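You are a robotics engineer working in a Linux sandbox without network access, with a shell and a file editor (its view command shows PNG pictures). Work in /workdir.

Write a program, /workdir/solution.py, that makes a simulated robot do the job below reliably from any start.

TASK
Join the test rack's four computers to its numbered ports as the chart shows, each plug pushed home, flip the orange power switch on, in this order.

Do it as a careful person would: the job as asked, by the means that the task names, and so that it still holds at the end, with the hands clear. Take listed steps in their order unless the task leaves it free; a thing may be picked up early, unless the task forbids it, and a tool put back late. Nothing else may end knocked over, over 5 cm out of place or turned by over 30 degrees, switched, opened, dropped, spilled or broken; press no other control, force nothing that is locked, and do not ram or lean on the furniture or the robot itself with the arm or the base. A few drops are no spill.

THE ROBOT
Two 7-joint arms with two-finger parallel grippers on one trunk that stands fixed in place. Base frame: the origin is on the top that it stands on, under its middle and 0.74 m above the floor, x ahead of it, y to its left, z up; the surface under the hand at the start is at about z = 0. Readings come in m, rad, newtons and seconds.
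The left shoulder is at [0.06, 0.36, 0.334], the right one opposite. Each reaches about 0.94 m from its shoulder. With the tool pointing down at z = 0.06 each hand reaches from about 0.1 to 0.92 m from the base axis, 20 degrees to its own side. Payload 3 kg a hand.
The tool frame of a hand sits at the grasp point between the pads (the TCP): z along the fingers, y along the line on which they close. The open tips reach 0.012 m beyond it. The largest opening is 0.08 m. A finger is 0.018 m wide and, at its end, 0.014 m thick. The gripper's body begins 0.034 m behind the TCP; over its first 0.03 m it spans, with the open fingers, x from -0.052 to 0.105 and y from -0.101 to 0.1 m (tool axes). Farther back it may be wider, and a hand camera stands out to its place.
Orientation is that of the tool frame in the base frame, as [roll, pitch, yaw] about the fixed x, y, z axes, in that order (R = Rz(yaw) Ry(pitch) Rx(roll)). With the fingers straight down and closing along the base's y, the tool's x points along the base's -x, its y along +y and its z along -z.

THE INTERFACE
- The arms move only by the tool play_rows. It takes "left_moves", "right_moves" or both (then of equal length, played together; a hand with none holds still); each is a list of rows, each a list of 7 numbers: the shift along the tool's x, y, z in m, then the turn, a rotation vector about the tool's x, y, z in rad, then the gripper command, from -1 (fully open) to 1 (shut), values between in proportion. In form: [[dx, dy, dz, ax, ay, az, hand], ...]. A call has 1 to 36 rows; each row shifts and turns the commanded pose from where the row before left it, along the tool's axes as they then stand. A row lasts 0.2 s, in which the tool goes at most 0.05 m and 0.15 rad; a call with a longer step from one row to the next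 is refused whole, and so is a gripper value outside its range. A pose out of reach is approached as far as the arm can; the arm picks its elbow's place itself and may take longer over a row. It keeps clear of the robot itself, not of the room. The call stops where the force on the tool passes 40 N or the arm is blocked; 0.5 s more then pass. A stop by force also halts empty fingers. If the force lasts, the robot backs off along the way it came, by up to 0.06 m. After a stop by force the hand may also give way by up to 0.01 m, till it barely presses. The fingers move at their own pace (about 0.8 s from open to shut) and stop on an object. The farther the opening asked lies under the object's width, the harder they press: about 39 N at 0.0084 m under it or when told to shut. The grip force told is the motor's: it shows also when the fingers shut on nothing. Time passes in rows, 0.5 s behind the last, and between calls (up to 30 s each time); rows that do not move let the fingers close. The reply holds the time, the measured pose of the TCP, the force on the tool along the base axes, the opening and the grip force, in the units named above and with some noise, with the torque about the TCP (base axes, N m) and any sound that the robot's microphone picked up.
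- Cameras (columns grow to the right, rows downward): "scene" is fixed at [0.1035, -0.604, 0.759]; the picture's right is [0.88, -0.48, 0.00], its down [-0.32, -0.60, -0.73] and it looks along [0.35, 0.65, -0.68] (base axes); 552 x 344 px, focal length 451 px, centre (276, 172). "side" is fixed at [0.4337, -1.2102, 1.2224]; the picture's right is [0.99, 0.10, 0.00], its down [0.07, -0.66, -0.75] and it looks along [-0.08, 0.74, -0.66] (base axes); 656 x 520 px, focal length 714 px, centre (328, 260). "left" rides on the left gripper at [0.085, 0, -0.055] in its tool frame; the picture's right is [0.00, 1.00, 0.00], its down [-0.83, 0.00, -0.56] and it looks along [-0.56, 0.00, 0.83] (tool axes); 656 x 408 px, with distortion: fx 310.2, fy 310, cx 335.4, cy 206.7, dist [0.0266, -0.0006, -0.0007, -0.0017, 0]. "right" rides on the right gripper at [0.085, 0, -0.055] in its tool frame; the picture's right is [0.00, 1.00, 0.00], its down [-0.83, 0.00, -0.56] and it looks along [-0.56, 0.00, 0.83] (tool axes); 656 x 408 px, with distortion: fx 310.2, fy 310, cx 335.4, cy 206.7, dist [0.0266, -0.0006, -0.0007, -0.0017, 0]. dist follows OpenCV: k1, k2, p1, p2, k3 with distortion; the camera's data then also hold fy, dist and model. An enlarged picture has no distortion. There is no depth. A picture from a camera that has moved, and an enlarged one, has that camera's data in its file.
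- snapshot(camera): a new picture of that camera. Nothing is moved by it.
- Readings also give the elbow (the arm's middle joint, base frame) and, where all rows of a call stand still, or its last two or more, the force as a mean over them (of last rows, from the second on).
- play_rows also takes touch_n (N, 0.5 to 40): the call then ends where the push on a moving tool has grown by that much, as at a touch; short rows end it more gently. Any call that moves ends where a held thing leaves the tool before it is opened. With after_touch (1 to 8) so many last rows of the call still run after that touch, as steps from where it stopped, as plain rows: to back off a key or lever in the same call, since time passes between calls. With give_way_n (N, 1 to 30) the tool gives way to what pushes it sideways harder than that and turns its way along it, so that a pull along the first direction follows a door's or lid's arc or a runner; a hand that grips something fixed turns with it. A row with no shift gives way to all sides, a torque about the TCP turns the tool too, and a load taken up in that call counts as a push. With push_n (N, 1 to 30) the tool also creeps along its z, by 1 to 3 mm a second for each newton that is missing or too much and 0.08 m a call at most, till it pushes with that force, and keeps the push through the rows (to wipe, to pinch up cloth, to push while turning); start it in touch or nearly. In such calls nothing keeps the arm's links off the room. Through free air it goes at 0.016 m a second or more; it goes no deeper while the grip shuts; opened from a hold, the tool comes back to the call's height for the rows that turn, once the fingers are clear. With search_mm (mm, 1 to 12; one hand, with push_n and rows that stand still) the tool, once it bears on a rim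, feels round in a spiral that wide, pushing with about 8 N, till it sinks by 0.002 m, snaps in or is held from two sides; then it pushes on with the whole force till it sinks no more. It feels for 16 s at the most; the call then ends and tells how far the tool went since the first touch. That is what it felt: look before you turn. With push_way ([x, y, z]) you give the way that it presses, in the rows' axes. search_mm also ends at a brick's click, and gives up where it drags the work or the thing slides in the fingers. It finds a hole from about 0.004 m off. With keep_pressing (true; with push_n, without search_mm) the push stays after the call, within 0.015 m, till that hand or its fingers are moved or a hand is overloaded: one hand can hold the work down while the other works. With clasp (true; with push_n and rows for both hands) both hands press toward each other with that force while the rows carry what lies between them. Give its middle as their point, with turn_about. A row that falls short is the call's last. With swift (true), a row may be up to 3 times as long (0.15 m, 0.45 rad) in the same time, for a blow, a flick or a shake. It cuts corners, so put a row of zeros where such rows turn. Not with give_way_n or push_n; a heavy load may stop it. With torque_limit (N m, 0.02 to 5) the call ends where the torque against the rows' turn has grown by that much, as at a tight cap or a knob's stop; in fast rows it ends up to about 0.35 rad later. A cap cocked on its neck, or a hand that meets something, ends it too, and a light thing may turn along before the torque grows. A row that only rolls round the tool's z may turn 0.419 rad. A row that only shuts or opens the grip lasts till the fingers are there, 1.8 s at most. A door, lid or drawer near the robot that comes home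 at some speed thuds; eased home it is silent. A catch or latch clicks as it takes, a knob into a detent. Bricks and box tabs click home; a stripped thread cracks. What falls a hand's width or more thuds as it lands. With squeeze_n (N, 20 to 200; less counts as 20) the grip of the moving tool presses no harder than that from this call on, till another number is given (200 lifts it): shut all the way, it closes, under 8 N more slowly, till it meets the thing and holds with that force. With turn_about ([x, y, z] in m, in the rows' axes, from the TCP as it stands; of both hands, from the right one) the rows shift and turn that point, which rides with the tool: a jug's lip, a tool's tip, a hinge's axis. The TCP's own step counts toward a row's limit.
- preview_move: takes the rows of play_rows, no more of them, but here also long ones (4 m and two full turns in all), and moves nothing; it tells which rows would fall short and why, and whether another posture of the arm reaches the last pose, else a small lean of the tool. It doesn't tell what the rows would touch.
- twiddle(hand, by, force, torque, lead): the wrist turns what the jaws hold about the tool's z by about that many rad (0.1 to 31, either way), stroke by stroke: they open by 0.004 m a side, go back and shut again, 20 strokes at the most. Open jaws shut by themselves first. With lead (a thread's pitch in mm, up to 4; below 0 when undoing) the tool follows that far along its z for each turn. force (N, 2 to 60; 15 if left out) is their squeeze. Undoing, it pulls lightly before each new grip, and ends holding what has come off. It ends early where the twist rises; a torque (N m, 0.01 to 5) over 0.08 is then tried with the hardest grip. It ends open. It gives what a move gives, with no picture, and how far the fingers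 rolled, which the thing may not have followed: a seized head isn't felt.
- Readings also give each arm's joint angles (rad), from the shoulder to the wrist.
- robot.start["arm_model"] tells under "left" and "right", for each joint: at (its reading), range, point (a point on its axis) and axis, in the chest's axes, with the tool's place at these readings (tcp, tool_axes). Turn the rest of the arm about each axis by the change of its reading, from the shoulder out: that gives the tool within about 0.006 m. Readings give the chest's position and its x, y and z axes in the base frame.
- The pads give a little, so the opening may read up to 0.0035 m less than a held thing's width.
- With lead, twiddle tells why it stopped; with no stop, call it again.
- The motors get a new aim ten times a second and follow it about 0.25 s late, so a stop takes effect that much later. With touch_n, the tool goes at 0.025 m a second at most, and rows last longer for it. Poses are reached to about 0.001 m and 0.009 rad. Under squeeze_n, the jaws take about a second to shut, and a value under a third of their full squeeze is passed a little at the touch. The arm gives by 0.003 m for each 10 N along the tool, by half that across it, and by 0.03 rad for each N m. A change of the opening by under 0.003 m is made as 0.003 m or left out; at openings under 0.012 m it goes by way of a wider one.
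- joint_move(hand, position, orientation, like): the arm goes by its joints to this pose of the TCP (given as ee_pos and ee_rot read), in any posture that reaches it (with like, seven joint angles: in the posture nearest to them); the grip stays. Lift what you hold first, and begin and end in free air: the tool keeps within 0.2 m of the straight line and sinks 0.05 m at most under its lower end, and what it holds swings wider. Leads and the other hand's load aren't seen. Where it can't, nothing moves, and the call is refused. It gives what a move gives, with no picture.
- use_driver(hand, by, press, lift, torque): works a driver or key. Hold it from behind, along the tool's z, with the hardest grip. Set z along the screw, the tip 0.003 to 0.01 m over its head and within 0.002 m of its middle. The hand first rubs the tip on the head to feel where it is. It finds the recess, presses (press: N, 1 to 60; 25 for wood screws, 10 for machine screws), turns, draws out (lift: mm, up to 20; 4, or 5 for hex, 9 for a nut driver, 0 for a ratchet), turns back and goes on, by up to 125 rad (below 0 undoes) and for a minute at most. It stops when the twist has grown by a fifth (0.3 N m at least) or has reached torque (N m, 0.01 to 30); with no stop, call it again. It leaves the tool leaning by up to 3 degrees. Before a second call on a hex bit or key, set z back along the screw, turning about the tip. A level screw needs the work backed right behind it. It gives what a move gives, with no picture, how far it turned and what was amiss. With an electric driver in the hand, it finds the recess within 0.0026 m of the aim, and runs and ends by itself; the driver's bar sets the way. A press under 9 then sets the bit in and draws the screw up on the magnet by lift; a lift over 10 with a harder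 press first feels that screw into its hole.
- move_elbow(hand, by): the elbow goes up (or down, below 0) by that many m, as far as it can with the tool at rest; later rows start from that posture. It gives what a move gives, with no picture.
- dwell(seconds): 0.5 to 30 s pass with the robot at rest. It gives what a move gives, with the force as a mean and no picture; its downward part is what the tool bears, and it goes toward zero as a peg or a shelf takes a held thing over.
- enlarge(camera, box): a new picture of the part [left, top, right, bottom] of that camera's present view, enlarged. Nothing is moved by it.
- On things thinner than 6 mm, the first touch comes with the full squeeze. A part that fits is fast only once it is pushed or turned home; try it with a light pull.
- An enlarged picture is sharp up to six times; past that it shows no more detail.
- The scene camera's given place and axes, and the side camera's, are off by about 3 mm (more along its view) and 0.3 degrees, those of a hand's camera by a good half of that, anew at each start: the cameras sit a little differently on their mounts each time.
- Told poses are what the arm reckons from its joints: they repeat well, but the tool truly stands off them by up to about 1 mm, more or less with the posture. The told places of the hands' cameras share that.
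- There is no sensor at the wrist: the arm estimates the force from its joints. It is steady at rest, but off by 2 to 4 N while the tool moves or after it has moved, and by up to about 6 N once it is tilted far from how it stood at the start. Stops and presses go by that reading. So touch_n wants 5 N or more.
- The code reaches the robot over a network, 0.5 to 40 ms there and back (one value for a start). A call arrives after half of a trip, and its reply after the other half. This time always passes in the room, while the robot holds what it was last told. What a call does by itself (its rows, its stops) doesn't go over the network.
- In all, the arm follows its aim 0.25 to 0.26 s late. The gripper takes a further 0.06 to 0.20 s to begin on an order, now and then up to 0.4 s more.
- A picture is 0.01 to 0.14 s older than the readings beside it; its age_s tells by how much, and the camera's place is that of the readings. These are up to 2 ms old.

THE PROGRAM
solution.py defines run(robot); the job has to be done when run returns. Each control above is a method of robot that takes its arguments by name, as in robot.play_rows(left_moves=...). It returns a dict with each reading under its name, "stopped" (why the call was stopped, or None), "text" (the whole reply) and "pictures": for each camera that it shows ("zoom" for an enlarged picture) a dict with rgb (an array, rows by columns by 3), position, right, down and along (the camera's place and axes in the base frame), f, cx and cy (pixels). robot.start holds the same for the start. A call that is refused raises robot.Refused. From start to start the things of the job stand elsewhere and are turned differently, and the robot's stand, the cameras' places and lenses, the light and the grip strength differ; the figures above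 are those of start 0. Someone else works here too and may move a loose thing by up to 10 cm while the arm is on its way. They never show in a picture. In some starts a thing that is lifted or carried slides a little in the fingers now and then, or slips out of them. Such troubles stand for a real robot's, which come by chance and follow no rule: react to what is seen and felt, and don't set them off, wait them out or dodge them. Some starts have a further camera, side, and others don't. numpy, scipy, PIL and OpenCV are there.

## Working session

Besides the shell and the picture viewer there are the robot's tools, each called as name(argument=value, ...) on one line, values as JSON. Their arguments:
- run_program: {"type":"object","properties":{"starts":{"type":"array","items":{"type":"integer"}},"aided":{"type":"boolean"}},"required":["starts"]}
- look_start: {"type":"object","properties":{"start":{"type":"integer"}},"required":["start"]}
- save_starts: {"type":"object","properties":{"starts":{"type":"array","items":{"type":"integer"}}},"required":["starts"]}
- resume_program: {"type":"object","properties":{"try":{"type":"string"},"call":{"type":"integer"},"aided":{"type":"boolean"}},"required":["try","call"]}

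Start 0 reads:
time: 0.0
left_ee_pos: [0.5511, 0.2936, 0.3945]
left_ee_rot: [3.141, 0.0, -3.14]
left_contact_force: [0.0, 0.0, 0.0]
left_torque: [0.0, 0.0, 0.0]
left_width: 0.08
left_grasp_force: 0.2
left_joint angles: [0.094, -0.197, 0.038, 2.129, 0.009, 1.208, 0.129]
left_elbow: [0.079, 0.355, 0.66]
right_ee_pos: [0.5389, -0.2101, 0.3496]
right_ee_rot: [-3.138, 0.002, -3.131]
right_contact_force: [0.0, 0.0, 0.0]
right_torque: [0.0, 0.0, 0.0]
right_width: 0.08
right_grasp_force: 0.1
right_joint angles: [0.199, -0.15, 0.101, 2.196, 0.012, 1.096, 0.283]
right_elbow: [0.092, -0.3451, 0.6589]
chest position: [0.0, -0.0002, 0.3338]
chest axes: [[1.0, 0.0004, 0.0], [-0.0004, 1.0, 0.0], [0.0, 0.0, 1.0]]
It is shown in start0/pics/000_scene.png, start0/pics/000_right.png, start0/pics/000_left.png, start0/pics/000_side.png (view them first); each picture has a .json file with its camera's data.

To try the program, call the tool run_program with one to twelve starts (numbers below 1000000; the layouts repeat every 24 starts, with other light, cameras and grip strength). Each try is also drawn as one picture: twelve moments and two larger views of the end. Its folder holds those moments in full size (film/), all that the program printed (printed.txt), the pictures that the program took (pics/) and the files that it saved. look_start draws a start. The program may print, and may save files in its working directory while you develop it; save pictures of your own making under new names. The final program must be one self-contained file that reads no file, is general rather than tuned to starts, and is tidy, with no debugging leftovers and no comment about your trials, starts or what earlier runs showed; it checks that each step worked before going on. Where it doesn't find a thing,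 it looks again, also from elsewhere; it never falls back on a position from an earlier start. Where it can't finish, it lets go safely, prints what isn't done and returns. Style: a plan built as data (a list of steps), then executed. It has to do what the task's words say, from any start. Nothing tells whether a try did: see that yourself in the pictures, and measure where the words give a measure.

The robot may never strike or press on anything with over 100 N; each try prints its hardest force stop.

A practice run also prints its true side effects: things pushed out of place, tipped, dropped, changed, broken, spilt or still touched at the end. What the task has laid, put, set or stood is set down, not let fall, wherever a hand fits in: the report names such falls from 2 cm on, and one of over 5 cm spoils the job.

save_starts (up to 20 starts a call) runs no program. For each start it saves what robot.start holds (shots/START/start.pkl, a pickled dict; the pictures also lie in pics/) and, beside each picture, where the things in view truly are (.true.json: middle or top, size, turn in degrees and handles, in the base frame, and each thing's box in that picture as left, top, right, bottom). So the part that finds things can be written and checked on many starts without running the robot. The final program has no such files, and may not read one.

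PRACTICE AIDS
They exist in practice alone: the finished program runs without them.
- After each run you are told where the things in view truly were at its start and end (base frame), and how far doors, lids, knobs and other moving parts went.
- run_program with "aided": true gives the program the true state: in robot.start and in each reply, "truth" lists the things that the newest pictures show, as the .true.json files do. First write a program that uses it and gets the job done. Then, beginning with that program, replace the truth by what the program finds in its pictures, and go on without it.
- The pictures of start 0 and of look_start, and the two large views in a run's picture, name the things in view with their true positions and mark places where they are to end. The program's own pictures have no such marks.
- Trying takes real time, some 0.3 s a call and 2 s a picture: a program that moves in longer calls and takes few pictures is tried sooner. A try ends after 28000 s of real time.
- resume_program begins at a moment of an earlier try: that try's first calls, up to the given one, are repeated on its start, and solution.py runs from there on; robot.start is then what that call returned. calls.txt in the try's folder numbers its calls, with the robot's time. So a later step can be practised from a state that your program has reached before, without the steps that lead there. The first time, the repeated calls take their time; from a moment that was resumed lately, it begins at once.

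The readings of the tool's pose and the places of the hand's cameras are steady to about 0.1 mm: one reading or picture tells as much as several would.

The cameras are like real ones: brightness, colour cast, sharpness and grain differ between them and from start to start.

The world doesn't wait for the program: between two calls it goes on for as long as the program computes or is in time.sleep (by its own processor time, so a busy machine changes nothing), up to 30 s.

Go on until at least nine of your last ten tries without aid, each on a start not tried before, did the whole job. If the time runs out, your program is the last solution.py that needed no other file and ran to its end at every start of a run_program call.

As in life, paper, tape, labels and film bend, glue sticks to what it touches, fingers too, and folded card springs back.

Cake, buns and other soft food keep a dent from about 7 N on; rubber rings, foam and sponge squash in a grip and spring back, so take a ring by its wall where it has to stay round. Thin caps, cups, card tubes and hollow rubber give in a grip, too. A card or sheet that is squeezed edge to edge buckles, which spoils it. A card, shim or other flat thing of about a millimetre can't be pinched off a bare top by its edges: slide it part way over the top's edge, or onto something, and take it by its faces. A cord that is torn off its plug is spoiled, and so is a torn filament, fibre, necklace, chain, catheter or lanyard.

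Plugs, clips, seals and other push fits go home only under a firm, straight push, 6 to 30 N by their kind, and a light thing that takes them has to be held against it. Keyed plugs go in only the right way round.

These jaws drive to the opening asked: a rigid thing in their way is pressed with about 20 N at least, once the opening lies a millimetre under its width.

```bash
cd /workdir; ls -laR . | head -50; cat start0/pics/*.json; nproc; free -g; python3 -V; pip list 2>/dev/null | head -50
```

```text
.:
total 16
drwxr-xr-x  4 agent agent 4096 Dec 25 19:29 .
drwxr-xr-x 22 root  root  4096 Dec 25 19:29 ..
drwxr-xr-x  2 agent agent 4096 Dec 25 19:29 pics
drwxr-xr-x  3 agent agent 4096 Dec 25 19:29 start0

./pics:
total 8
drwxr-xr-x 2 agent agent 4096 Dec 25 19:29 .
drwxr-xr-x 4 agent agent 4096 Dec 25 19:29 ..

./start0:
total 12
drwxr-xr-x 3 agent agent 4096 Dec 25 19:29 .
drwxr-xr-x 4 agent agent 4096 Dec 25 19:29 ..
drwxr-xr-x 2 agent agent 4096 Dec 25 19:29 pics

./start0/pics:
total 1424
drwxr-xr-x 2 agent agent   4096 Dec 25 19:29 .
drwxr-xr-x 3 agent agent   4096 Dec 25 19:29 ..
-rw-r--r-- 1 agent agent    274 Jan  1  1970 000_left.json
-rw-r--r-- 1 agent agent 351437 Jan  1  1970 000_left.png
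-rw-r--r-- 1 agent agent    278 Jan  1  1970 000_right.json
-rw-r--r-- 1 agent agent 390155 Jan  1  1970 000_right.png
-rw-r--r-- 1 agent agent    196 Jan  1  1970 000_scene.json
-rw-r--r-- 1 agent agent 264248 Jan  1  1970 000_scene.png
-rw-r--r-- 1 agent agent    197 Jan  1  1970 000_side.json
-rw-r--r-- 1 agent agent 421272 Jan  1  1970 000_side.png
{"position": [0.4661, 0.2934, 0.449], "right": [-0.0022, 1.0, 0.0001], "down": [0.8272, 0.0016, 0.5619], "along": [0.5619, 0.0013, -0.8273], "f": 310.2, "cx": 335.4, "cy": 206.7, "fy": 310.0, "dist": [0.0266, -0.0006, -0.0007, -0.0017, 0], "model": "radial", "age_s": 0.022}{"position": [0.4524, -0.2105, 0.4044], "right": [-0.0113, 0.9999, -0.0033], "down": [0.827, 0.0112, 0.5621], "along": [0.5621, 0.0036, -0.827], "f": 310.2, "cx": 335.4, "cy": 206.7, "fy": 310.0, "dist": [0.0266, -0.0006, -0.0007, -0.0017, 0], "model": "radial", "age_s": 0.043}{"position": [0.1035, -0.604, 0.759], "right": [0.878, -0.4787, 0.0], "down": [-0.3247, -0.5954, -0.7349], "along": [0.3518, 0.6452, -0.6782], "f": 450.9, "cx": 276.0, "cy": 172.0, "age_s": 0.047}{"position": [0.4337, -1.2102, 1.2224], "right": [0.9948, 0.1021, 0.0], "down": [0.0678, -0.6608, -0.7475], "along": [-0.0764, 0.7436, -0.6642], "f": 714.3, "cx": 328.0, "cy": 260.0, "age_s": 0.02}2
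               total        used        free      shared  buff/cache   available
Mem:               3           0           3           0           0           3
Swap:              0           0           0
Python 3.13.15
```

View /workdir/start0/pics/000_scene.png

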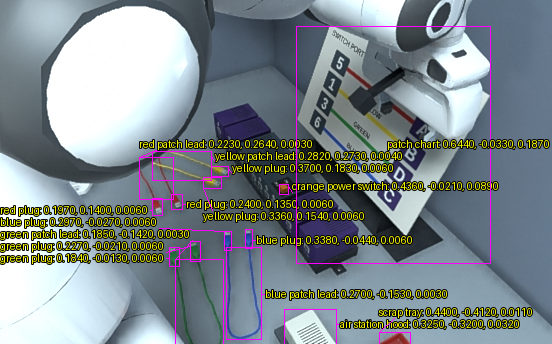

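View /workdir/start0/pics/000_right.png

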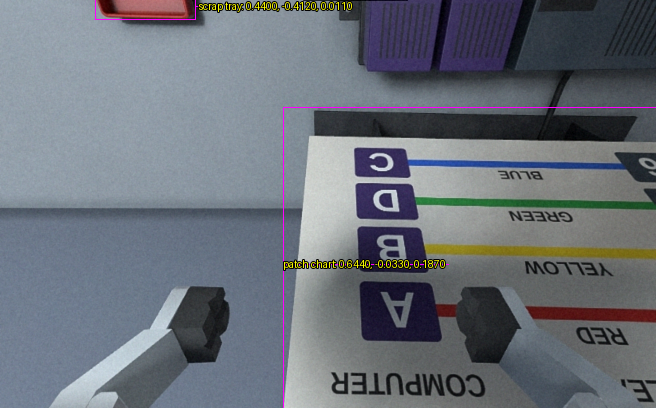

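View /workdir/start0/pics/000_left.png

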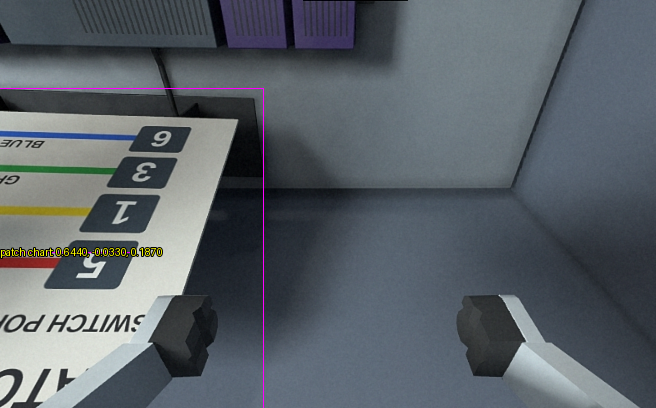

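View /workdir/start0/pics/000_side.png

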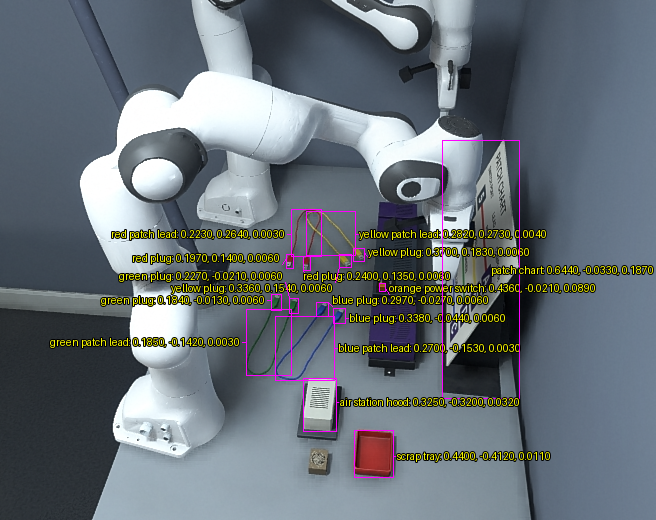

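save_starts(starts=[0,1,2,3,4,5,6,7,8,9,10,11])

```text
shots/0: start.pkl, pics/000_scene.true.json, pics/000_right.true.json, pics/000_left.true.json, pics/000_side.true.json
shots/1: start.pkl, pics/000_scene.true.json, pics/000_right.true.json, pics/000_left.true.json, pics/000_side.true.json
shots/2: start.pkl, pics/000_scene.true.json, pics/000_right.true.json, pics/000_left.true.json, pics/000_side.true.json
shots/3: start.pkl, pics/000_scene.true.json, pics/000_right.true.json, pics/000_left.true.json, pics/000_side.true.json
shots/4: start.pkl, pics/000_scene.true.json, pics/000_right.true.json, pics/000_left.true.json, pics/000_side.true.json
shots/5: start.pkl, pics/000_scene.true.json, pics/000_right.true.json, pics/000_left.true.json, pics/000_side.true.json
shots/6: start.pkl, pics/000_scene.true.json, pics/000_right.true.json, pics/000_left.true.json, pics/000_side.true.json
shots/7: start.pkl, pics/000_scene.true.json, pics/000_right.true.json, pics/000_left.true.json, pics/000_side.true.json
shots/8: start.pkl, pics/000_scene.true.json, pics/000_right.true.json, pics/000_left.true.json, pics/000_side.true.json
shots/9: start.pkl, pics/000_scene.true.json, pics/000_right.true.json, pics/000_left.true.json, pics/000_side.true.json
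shots/10: start.pkl, pics/000_scene.true.json, pics/000_right.true.json, pics/000_left.true.json, pics/000_side.true.json
shots/11: start.pkl, pics/000_scene.true.json, pics/000_right.true.json, pics/000_left.true.json, pics/000_side.true.json
```

```bash
cd /workdir; python3 -c "
import numpy, scipy, cv2, PIL; print(numpy.__version__, scipy.__version__, cv2.__version__, PIL.__version__)"; fc-list | head; which gcc; python3 -c "import matplotlib; print(matplotlib.__version__)"
```

```text
2.3.5 1.16.1 4.12.0 12.3.0bash: fc-list: command not found
which: no gcc in (/usr/local/sbin:/usr/local/bin:/usr/sbin:/usr/bin:/sbin:/bin)
Traceback (most recent call last):
  File "<string>", line 1, in <module>
    import matplotlib; print(matplotlib.__version__)
    ^^^^^^^^^^^^^^^^^
ModuleNotFoundError: No module named 'matplotlib'
```

```bash
cd /workdir; ls shots/0 shots/0/pics; cat shots/0/pics/000_side.true.json; echo; python3 -c "
import pickle
d=pickle.load(open('shots/0/start.pkl','rb'))
for k,v in d.items():
    if k=='pictures':
        for c,p in v.items(): print(c,{a:(b if a!='rgb' else b.shape) for a,b in p.items()})
    else: print(k,repr(v))
"
```

```text
shots/0:
pics
start.pkl

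shots/0/pics:
000_left.json
000_left.png
000_left.true.json
000_right.json
000_right.png
000_right.true.json
000_scene.json
000_scene.png
000_scene.true.json
000_side.json
000_side.png
000_side.true.json
{"time_s": 0.0, "things": [{"name": "red patch lead", "centre": [0.223, 0.264, 0.003], "corners": [[0.199, 0.161, 0.006], [0.24, 0.157, 0.006], [0.246, 0.346, 0.006], [0.21, 0.35, 0.005]], "top_z": 0.006, "box": [291, 209, 321, 256]}, {"name": "red plug", "centre": [0.197, 0.14, 0.006], "size": [0.014, 0.012, 0.047], "yaw": 176.0, "tilt": 90, "foot_top_z": [0.0, 0.012], "box": [286, 254, 293, 268]}, {"name": "red plug", "centre": [0.24, 0.135, 0.006], "size": [0.014, 0.012, 0.047], "yaw": 179.0, "tilt": 90, "foot_top_z": [0.0, 0.012], "box": [303, 256, 310, 270]}, {"name": "yellow patch lead", "centre": [0.282, 0.273, 0.004], "corners": [[0.217, 0.333, 0.003], [0.324, 0.171, 0.006], [0.359, 0.202, 0.006], [0.241, 0.355, 0.002]], "top_z": 0.006, "box": [306, 211, 355, 255]}, {"name": "yellow plug", "centre": [0.336, 0.154, 0.006], "size": [0.014, 0.012, 0.047], "yaw": -146.0, "tilt": 90, "foot_top_z": [0.0, 0.012], "box": [339, 254, 351, 267]}, {"name": "yellow plug", "centre": [0.37, 0.183, 0.006], "size": [0.014, 0.012, 0.047], "yaw": -150.0, "tilt": 90, "foot_top_z": [0.0, 0.012], "box": [353, 248, 364, 261]}, {"name": "green patch lead", "centre": [0.185, -0.142, 0.003], "corners": [[0.155, -0.221, 0.002], [0.19, -0.229, 0.002], [0.224, -0.042, 0.006], [0.18, -0.035, 0.006]], "top_z": 0.006, "box": [246, 309, 291, 375]}, {"name": "green plug", "centre": [0.184, -0.013, 0.006], "size": [0.014, 0.012, 0.047], "yaw": -9.0, "tilt": 90, "foot_top_z": [0.0, 0.012], "box": [271, 294, 281, 310]}, {"name": "green plug", "centre": [0.227, -0.021, 0.006], "size": [0.014, 0.012,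 0.047], "yaw": -9.0, "tilt": 90, "foot_top_z": [0.0, 0.012], "box": [289, 298, 298, 313]}, {"name": "blue patch lead", "centre": [0.27, -0.153, 0.003], "corners": [[0.219, -0.225, 0.002], [0.261, -0.238, 0.002], [0.33, -0.064, 0.006], [0.289, -0.047, 0.006]], "top_z": 0.006, "box": [275, 316, 334, 380]}, {"name": "blue plug", "centre": [0.297, -0.027, 0.006], "size": [0.014, 0.012, 0.047], "yaw": -22.0, "tilt": 90, "foot_top_z": [0.0, 0.012], "box": [316, 302, 328, 316]}, {"name": "blue plug", "centre": [0.338, -0.044, 0.006], "size": [0.014, 0.012, 0.047], "yaw": -22.0, "tilt": 90, "foot_top_z": [0.0, 0.012], "box": [333, 308, 345, 323]}, {"name": "orange power switch", "centre": [0.436, -0.021, 0.089], "handles": [[0.436, -0.021, 0.091]], "moves": "slides", "axis": [1.0, 0.0, 0.0], "now": 0.0, "shut_open": [0.0, 0.016], "box": [379, 283, 385, 291]}, {"name": "patch chart", "centre": [0.644, -0.033, 0.187], "size": [0.42, 0.125, 0.374], "yaw": -91.0, "tilt": 0, "foot_top_z": [0.0, 0.374], "box": [442, 140, 519, 398]}, {"name": "air station hood", "centre": [0.325, -0.32, 0.032], "size": [0.101, 0.057, 0.04], "yaw": -90.0, "tilt": 0, "foot_top_z": [0.012, 0.052], "box": [303, 378, 336, 431]}, {"name": "scrap tray", "centre": [0.44, -0.412, 0.011], "size": [0.09, 0.072, 0.022], "yaw": -90.0, "tilt": 0, "foot_top_z": [0.0, 0.022], "box": [354, 430, 393, 477]}]}
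stopped None
text 'time: 0.0\nleft_ee_pos: [0.5511, 0.2936, 0.3945]\nleft_ee_rot: [3.141, 0.0, -3.14]\nleft_contact_force: [0.0, 0.0, 0.0]\nleft_torque: [0.0, 0.0, 0.0]\nleft_width: 0.08\nleft_grasp_force: 0.2\nleft_joint angles: [0.094, -0.197, 0.038, 2.129, 0.009, 1.208, 0.129]\nleft_elbow: [0.079, 0.355, 0.66]\nright_ee_pos: [0.5389, -0.2101, 0.3496]\nright_ee_rot: [-3.138, 0.002, -3.131]\nright_contact_force: [0.0, 0.0, 0.0]\nright_torque: [0.0, 0.0, 0.0]\nright_width: 0.08\nright_grasp_force: 0.1\nright_joint angles: [0.199, -0.15, 0.101, 2.196, 0.012, 1.096, 0.283]\nright_elbow: [0.092, -0.3451, 0.6589]\nchest position: [0.0, -0.0002, 0.3338]\nchest axes: [[1.0, 0.0004, 0.0], [-0.0004, 1.0, 0.0], [0.0, 0.0, 1.0]]'
time 0.0
left_ee_pos [0.5511, 0.2936, 0.3945]
left_ee_rot [3.141, 0.0, -3.14]
left_contact_force [0.0, 0.0, 0.0]
left_torque [0.0, 0.0, 0.0]
left_width 0.08
left_grasp_force 0.2
left_joint angles [0.094, -0.197, 0.038, 2.129, 0.009, 1.208, 0.129]
left_elbow [0.079, 0.355, 0.66]
right_ee_pos [0.5389, -0.2101, 0.3496]
right_ee_rot [-3.138, 0.002, -3.131]
right_contact_force [0.0, 0.0, 0.0]
right_torque [0.0, 0.0, 0.0]
right_width 0.08
right_grasp_force 0.1
right_joint angles [0.199, -0.15, 0.101, 2.196, 0.012, 1.096, 0.283]
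right_elbow [0.092, -0.3451, 0.6589]
chest position [0.0, -0.0002, 0.3338]
chest axes [[1.0, 0.0004, 0.0], [-0.0004, 1.0, 0.0], [0.0, 0.0, 1.0]]
scene {'position': array([ 0.1035, -0.604 ,  0.759 ]), 'right': array([ 0.878 , -0.4787,  0.    ]), 'down': array([-0.3247, -0.5954, -0.7349]), 'along': array([ 0.3518,  0.6452, -0.6782]), 'f': 450.9, 'cx': 276.0, 'cy': 172.0, 'age_s': 0.047, 'rgb': (344, 552, 3)}
right {'position': array([ 0.4524, -0.2105,  0.4044]), 'right': array([-0.0113,  0.9999, -0.0033]), 'down': array([0.827 , 0.0112, 0.5621]), 'along': array([ 0.5621,  0.0036, -0.827 ]), 'f': 310.2, 'cx': 335.4, 'cy': 206.7, 'fy': 310.0, 'dist': array([ 0.0266, -0.0006, -0.0007, -0.0017,  0.    ]), 'model': 'radial', 'age_s': 0.043, 'rgb': (408, 656, 3)}
left {'position': array([0.4661, 0.2934, 0.449 ]), 'right': array([-2.2e-03,  1.0e+00,  1.0e-04]), 'down': array([0.8272, 0.0016, 0.5619]), 'along': array([ 0.5619,  0.0013, -0.8273]), 'f': 310.2, 'cx': 335.4, 'cy': 206.7, 'fy': 310.0, 'dist': array([ 0.0266, -0.0006, -0.0007, -0.0017,  0.    ]), 'model': 'radial', 'age_s': 0.022, 'rgb': (408, 656, 3)}
side {'position': array([ 0.4337, -1.2102,  1.2224]), 'right': array([0.9948, 0.1021, 0.    ]), 'down': array([ 0.0678, -0.6608, -0.7475]), 'along': array([-0.0764,  0.7436, -0.6642]), 'f': 714.3, 'cx': 328.0, 'cy': 260.0, 'age_s': 0.02, 'rgb': (520, 656, 3)}
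arm_model {'left': {'at': [0.09425, -0.19687, 0.03805, 2.12895, 0.00803, 1.20847, 0.12915], 'range': [[-2.86234, 2.86234], [-1.72788, 1.72788], [-2.86234, 2.86234], [0.10472, 3.03687], [-2.86234, 2.86234], [-0.57596, 3.12414], [-3.64774, 2.07694]], 'point': [[0.06, 0.36, 0.0], [0.06, 0.36, 0.0], [-0.0015, 0.3658, 0.3099], [0.0787, 0.3551, 0.3261], [0.4637, 0.3046, 0.2674], [0.4637, 0.3046, 0.2674], [0.5511, 0.2933, 0.1605]], 'axis': [[0.0, 0.0, -1.0], [0.0941, 0.9956, 0.0], [0.1947, -0.0184, -0.9807], [0.1311, 0.9913, 0.0074], [-0.9276, 0.1201, 0.3537], [0.1283, 0.9917, -0.0002], [-0.0008, 0.0003, 1.0]], 'slides': [False, False, False, False, False, False, False], 'tcp': [0.5512, 0.2932, 0.0605], 'tool_axes': [[-1.0, -0.0006, -0.0008], [-0.0006, 1.0, -0.0003], [0.0008, -0.0003, -1.0]]}, 'right': {'at': [0.19949, -0.15045, 0.10071, 2.19475, 0.01292, 1.09642, 0.28362], 'range': [[-2.86234, 2.86234], [-1.72788, 1.72788], [-2.86234, 2.86234], [0.10472, 3.03687], [-2.86234, 2.86234], [-0.57596, 3.12414], [-3.64774, 2.07694]], 'point': [[0.06, -0.36, 0.0], [0.06, -0.36, 0.0], [0.0136, -0.3694, 0.3125], [0.0915, -0.3452, 0.3248], [0.4544, -0.2349, 0.2228], [0.4544, -0.2349, 0.2228], [0.5388, -0.2099, 0.1158]], 'axis': [[0.0, 0.0, 1.0], [-0.1981, 0.9802, 0.0], [-0.1469, -0.0297, 0.9887], [-0.2945, 0.9555, -0.0151], [0.8522, 0.2554, -0.4567], [-0.2889, 0.9573, -0.0036], [0.0011, -0.0035, -1.0]], 'slides': [False, False, False, False, False, False, False], 'tcp': [0.5389, -0.2102, 0.0158], 'tool_axes': [[-1.0, -0.0096, -0.001], [-0.0096, 1.0, -0.0035], [0.0011, -0.0035, -1.0]]}}
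```

```bash
cd /workdir; mkdir -p tmp; python3 -c "
import pickle,numpy as np
from PIL import Image
for cam in ['scene','side']:
  ims=[]
  for s in range(12):
    d=pickle.load(open(f'shots/{s}/start.pkl','rb'))
    ims.append(d['pictures'][cam]['rgb'])
  h,w=ims[0].shape[:2]
  M=np.vstack([np.hstack(ims[i*3:i*3+3]) for i in range(4)])
  Image.fromarray(M).save(f'tmp/m_{cam}.png')
"
```

```text
(no output)
```

View /workdir/tmp/m_scene.png

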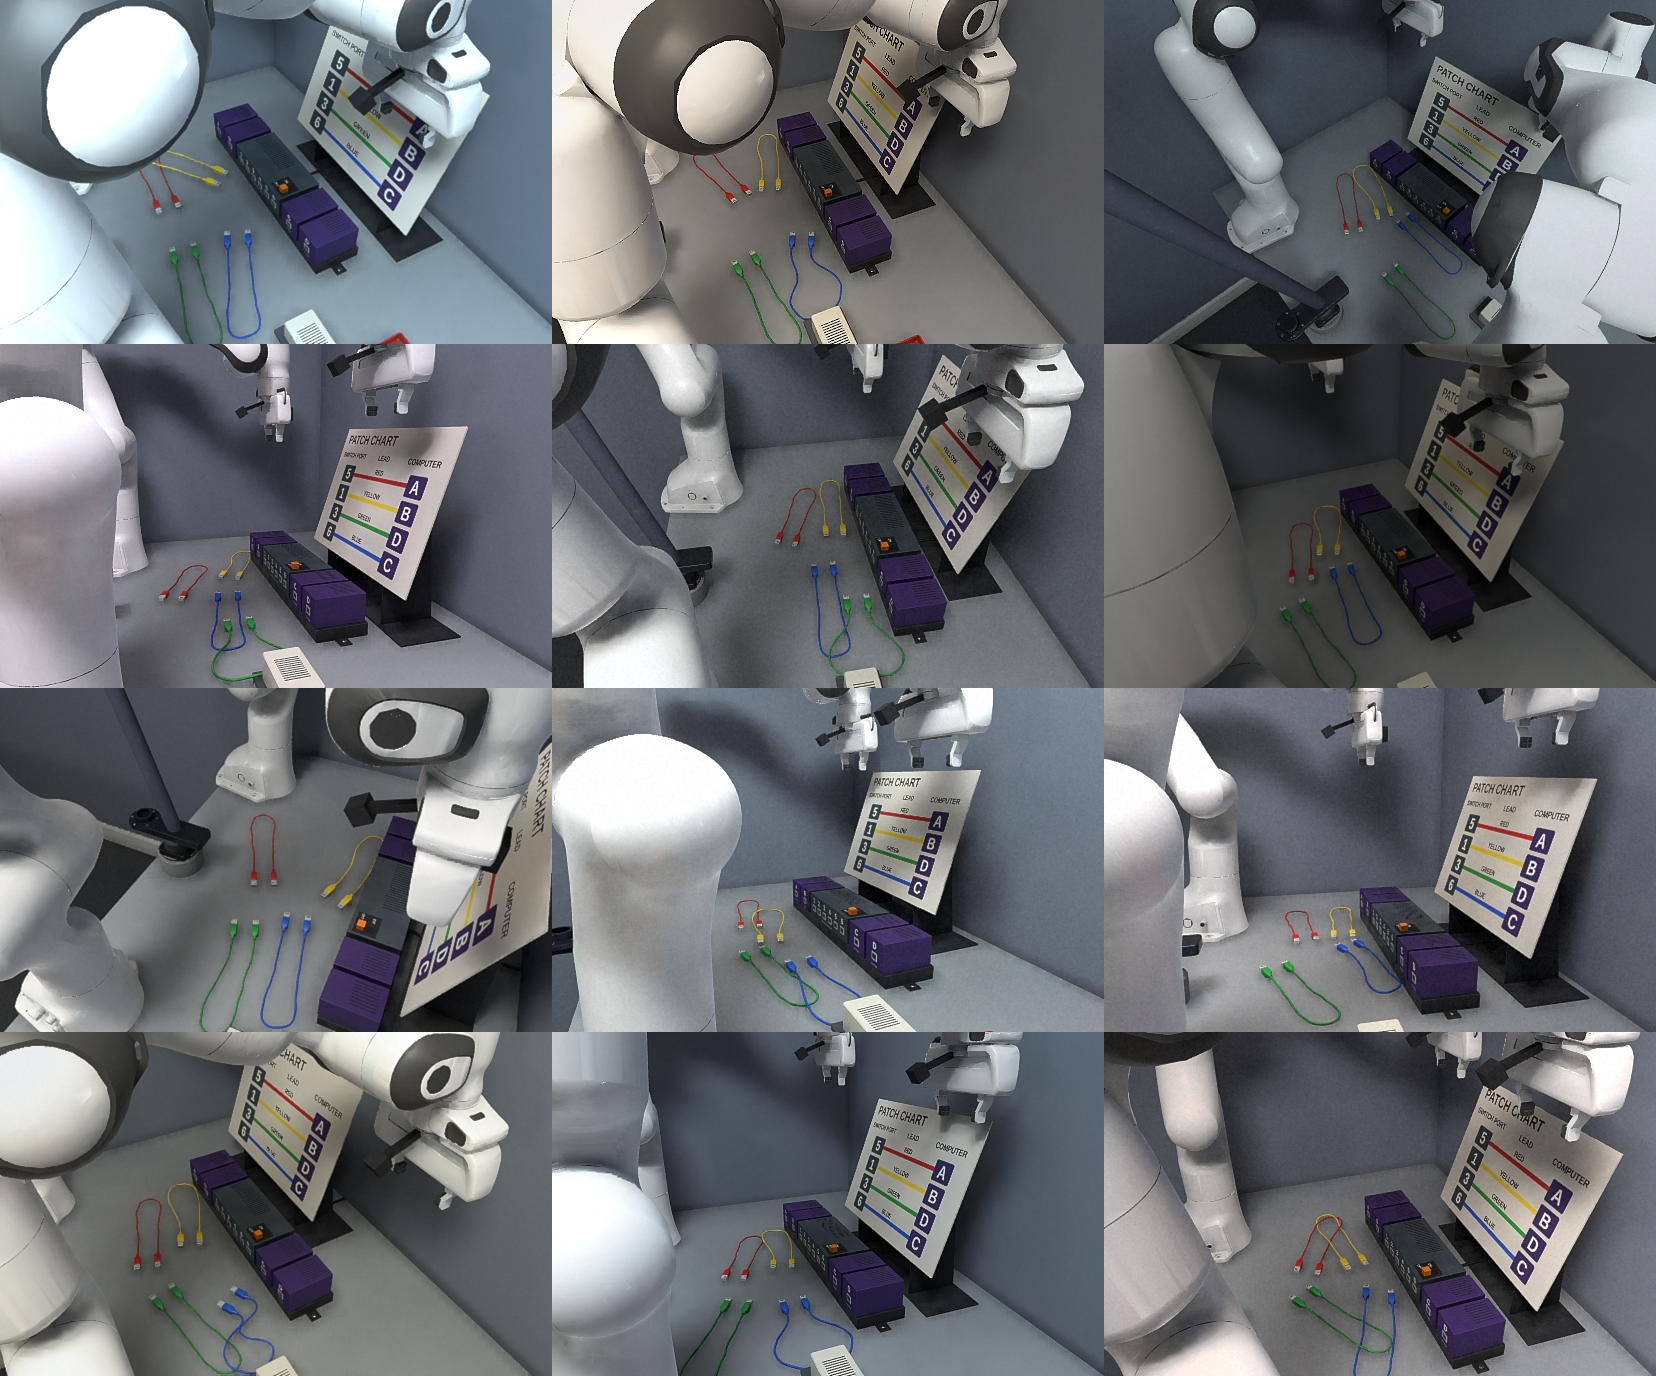

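View /workdir/tmp/m_side.png

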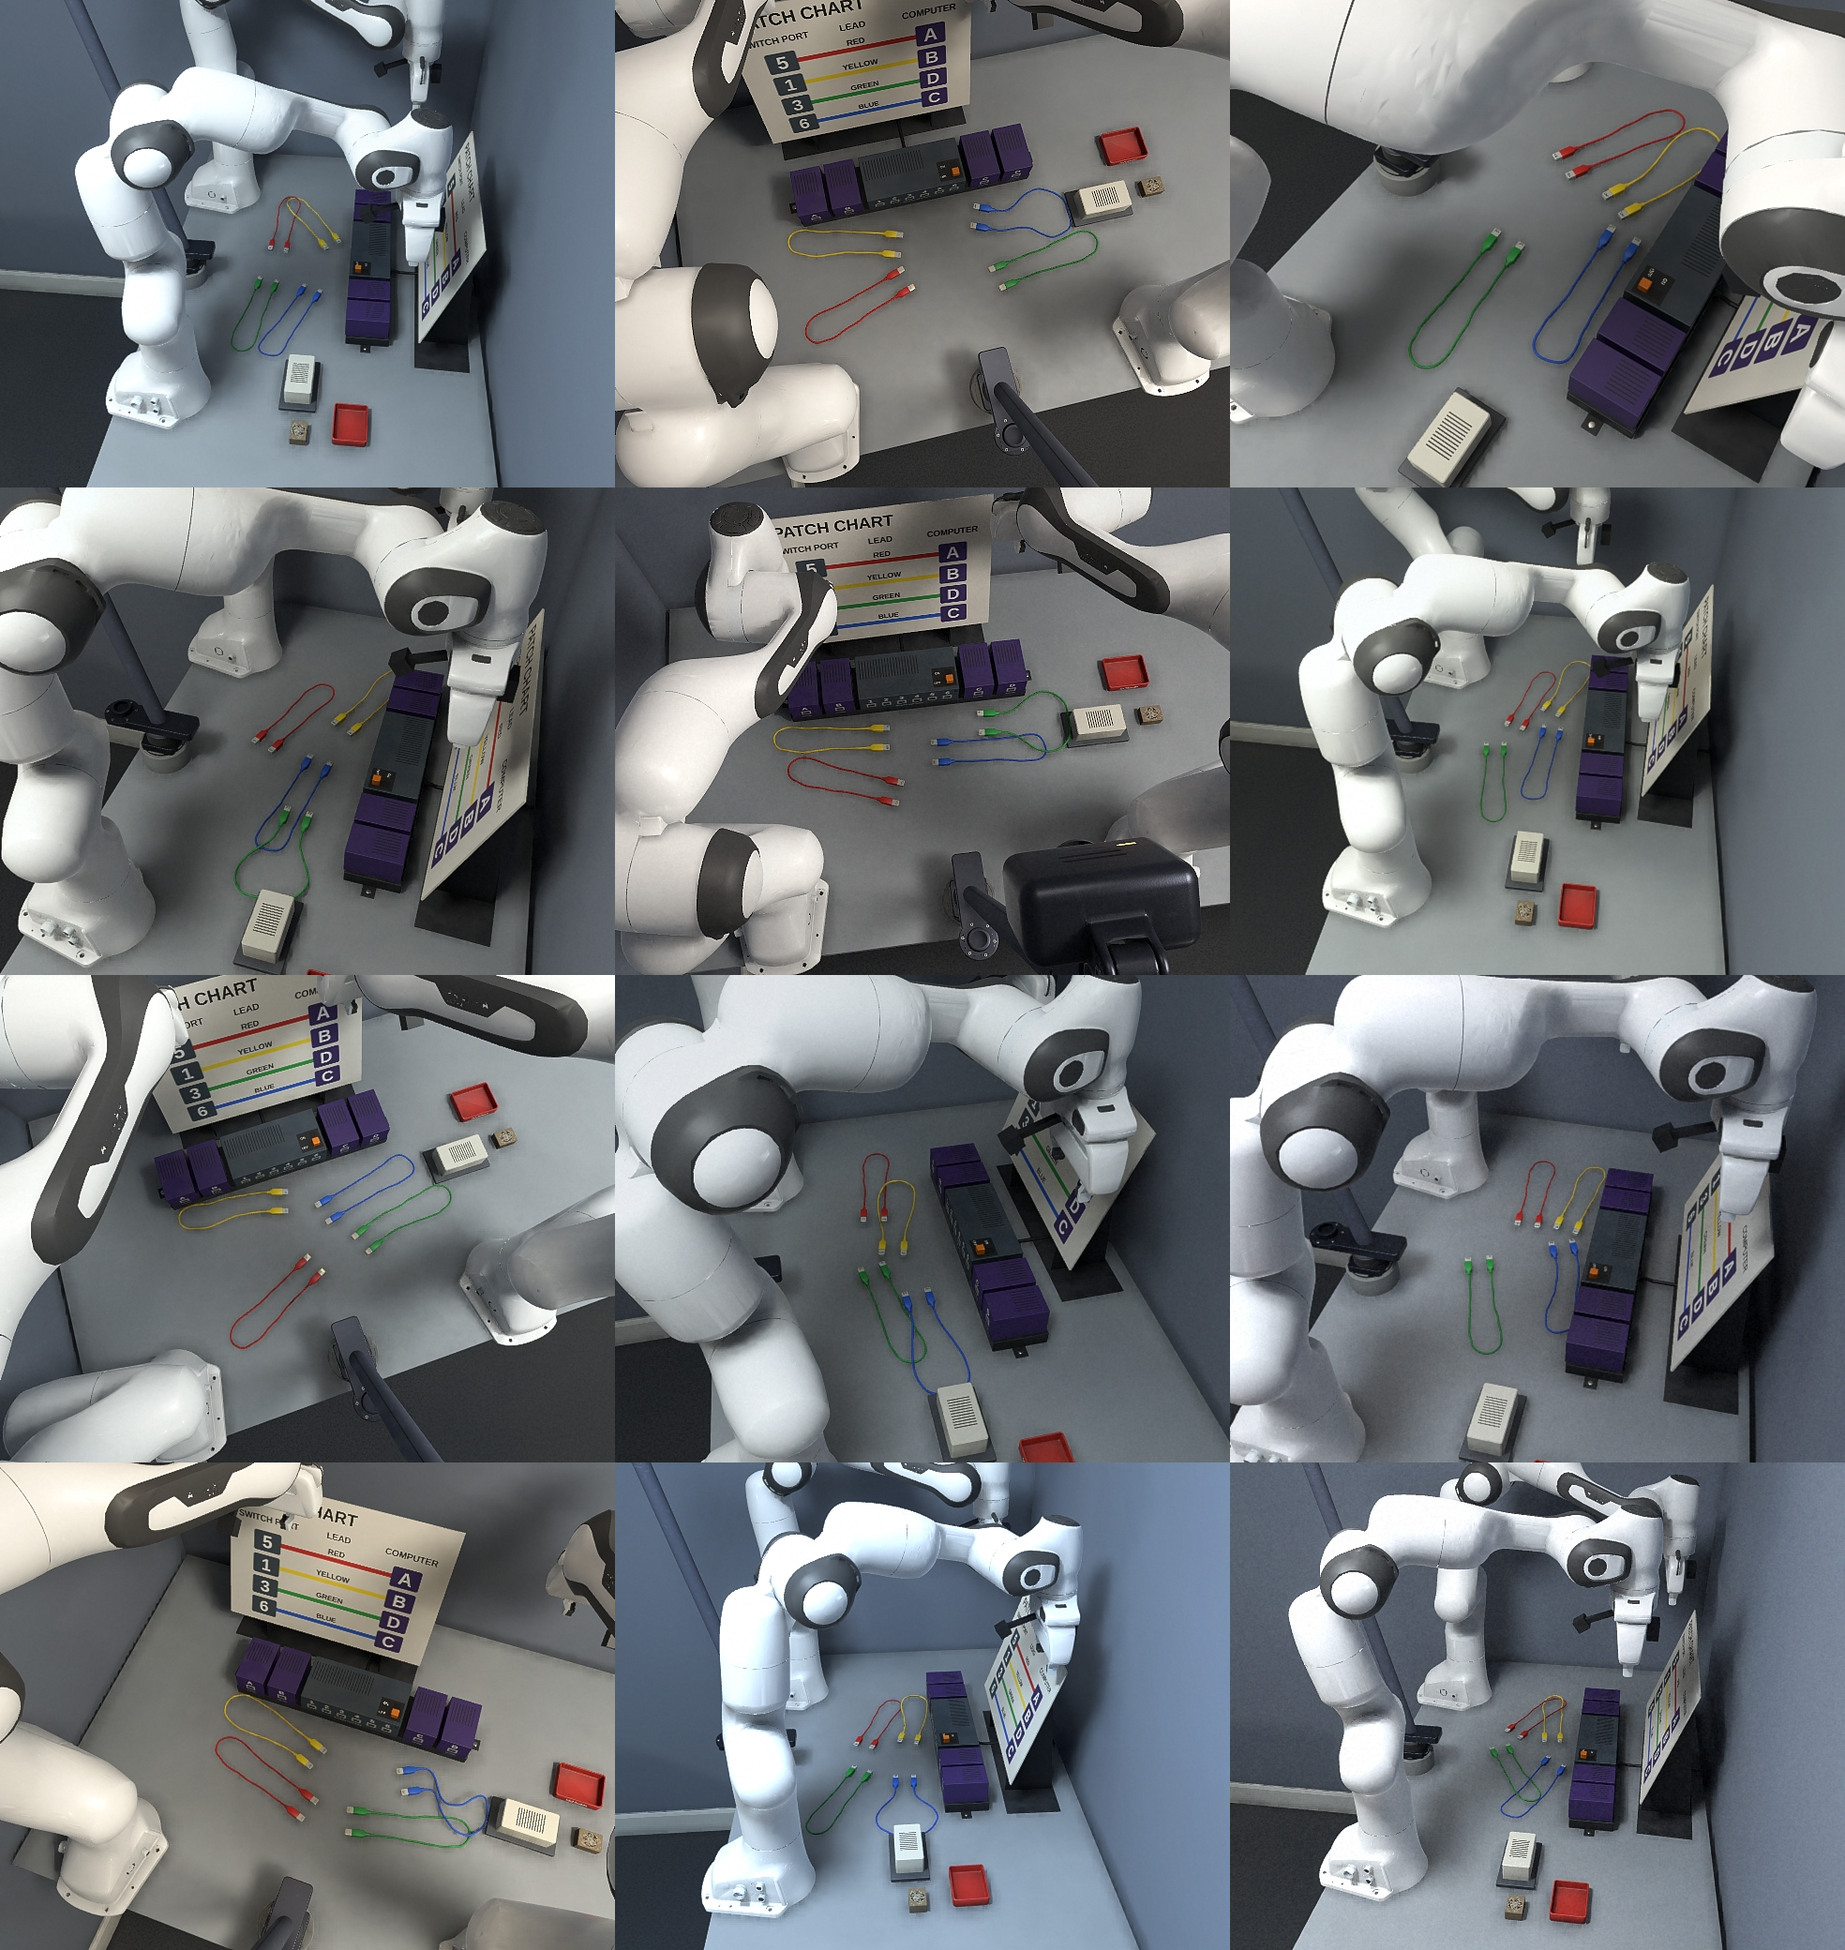

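save_starts(starts=[12,13,14,15,16,17,18,19,20,21,22,23])

```text
shots/12: start.pkl, pics/000_scene.true.json, pics/000_right.true.json, pics/000_left.true.json, pics/000_side.true.json
shots/13: start.pkl, pics/000_scene.true.json, pics/000_right.true.json, pics/000_left.true.json, pics/000_side.true.json
shots/14: start.pkl, pics/000_scene.true.json, pics/000_right.true.json, pics/000_left.true.json, pics/000_side.true.json
shots/15: start.pkl, pics/000_scene.true.json, pics/000_right.true.json, pics/000_left.true.json, pics/000_side.true.json
shots/16: start.pkl, pics/000_scene.true.json, pics/000_right.true.json, pics/000_left.true.json, pics/000_side.true.json
shots/17: start.pkl, pics/000_scene.true.json, pics/000_right.true.json, pics/000_left.true.json, pics/000_side.true.json
shots/18: start.pkl, pics/000_scene.true.json, pics/000_right.true.json, pics/000_left.true.json, pics/000_side.true.json
shots/19: start.pkl, pics/000_scene.true.json, pics/000_right.true.json, pics/000_left.true.json, pics/000_side.true.json
shots/20: start.pkl, pics/000_scene.true.json, pics/000_right.true.json, pics/000_left.true.json, pics/000_side.true.json
shots/21: start.pkl, pics/000_scene.true.json, pics/000_right.true.json, pics/000_left.true.json, pics/000_side.true.json
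shots/22: start.pkl, pics/000_scene.true.json, pics/000_right.true.json, pics/000_left.true.json, pics/000_side.true.json
shots/23: start.pkl, pics/000_scene.true.json, pics/000_right.true.json, pics/000_left.true.json, pics/000_side.true.json
```

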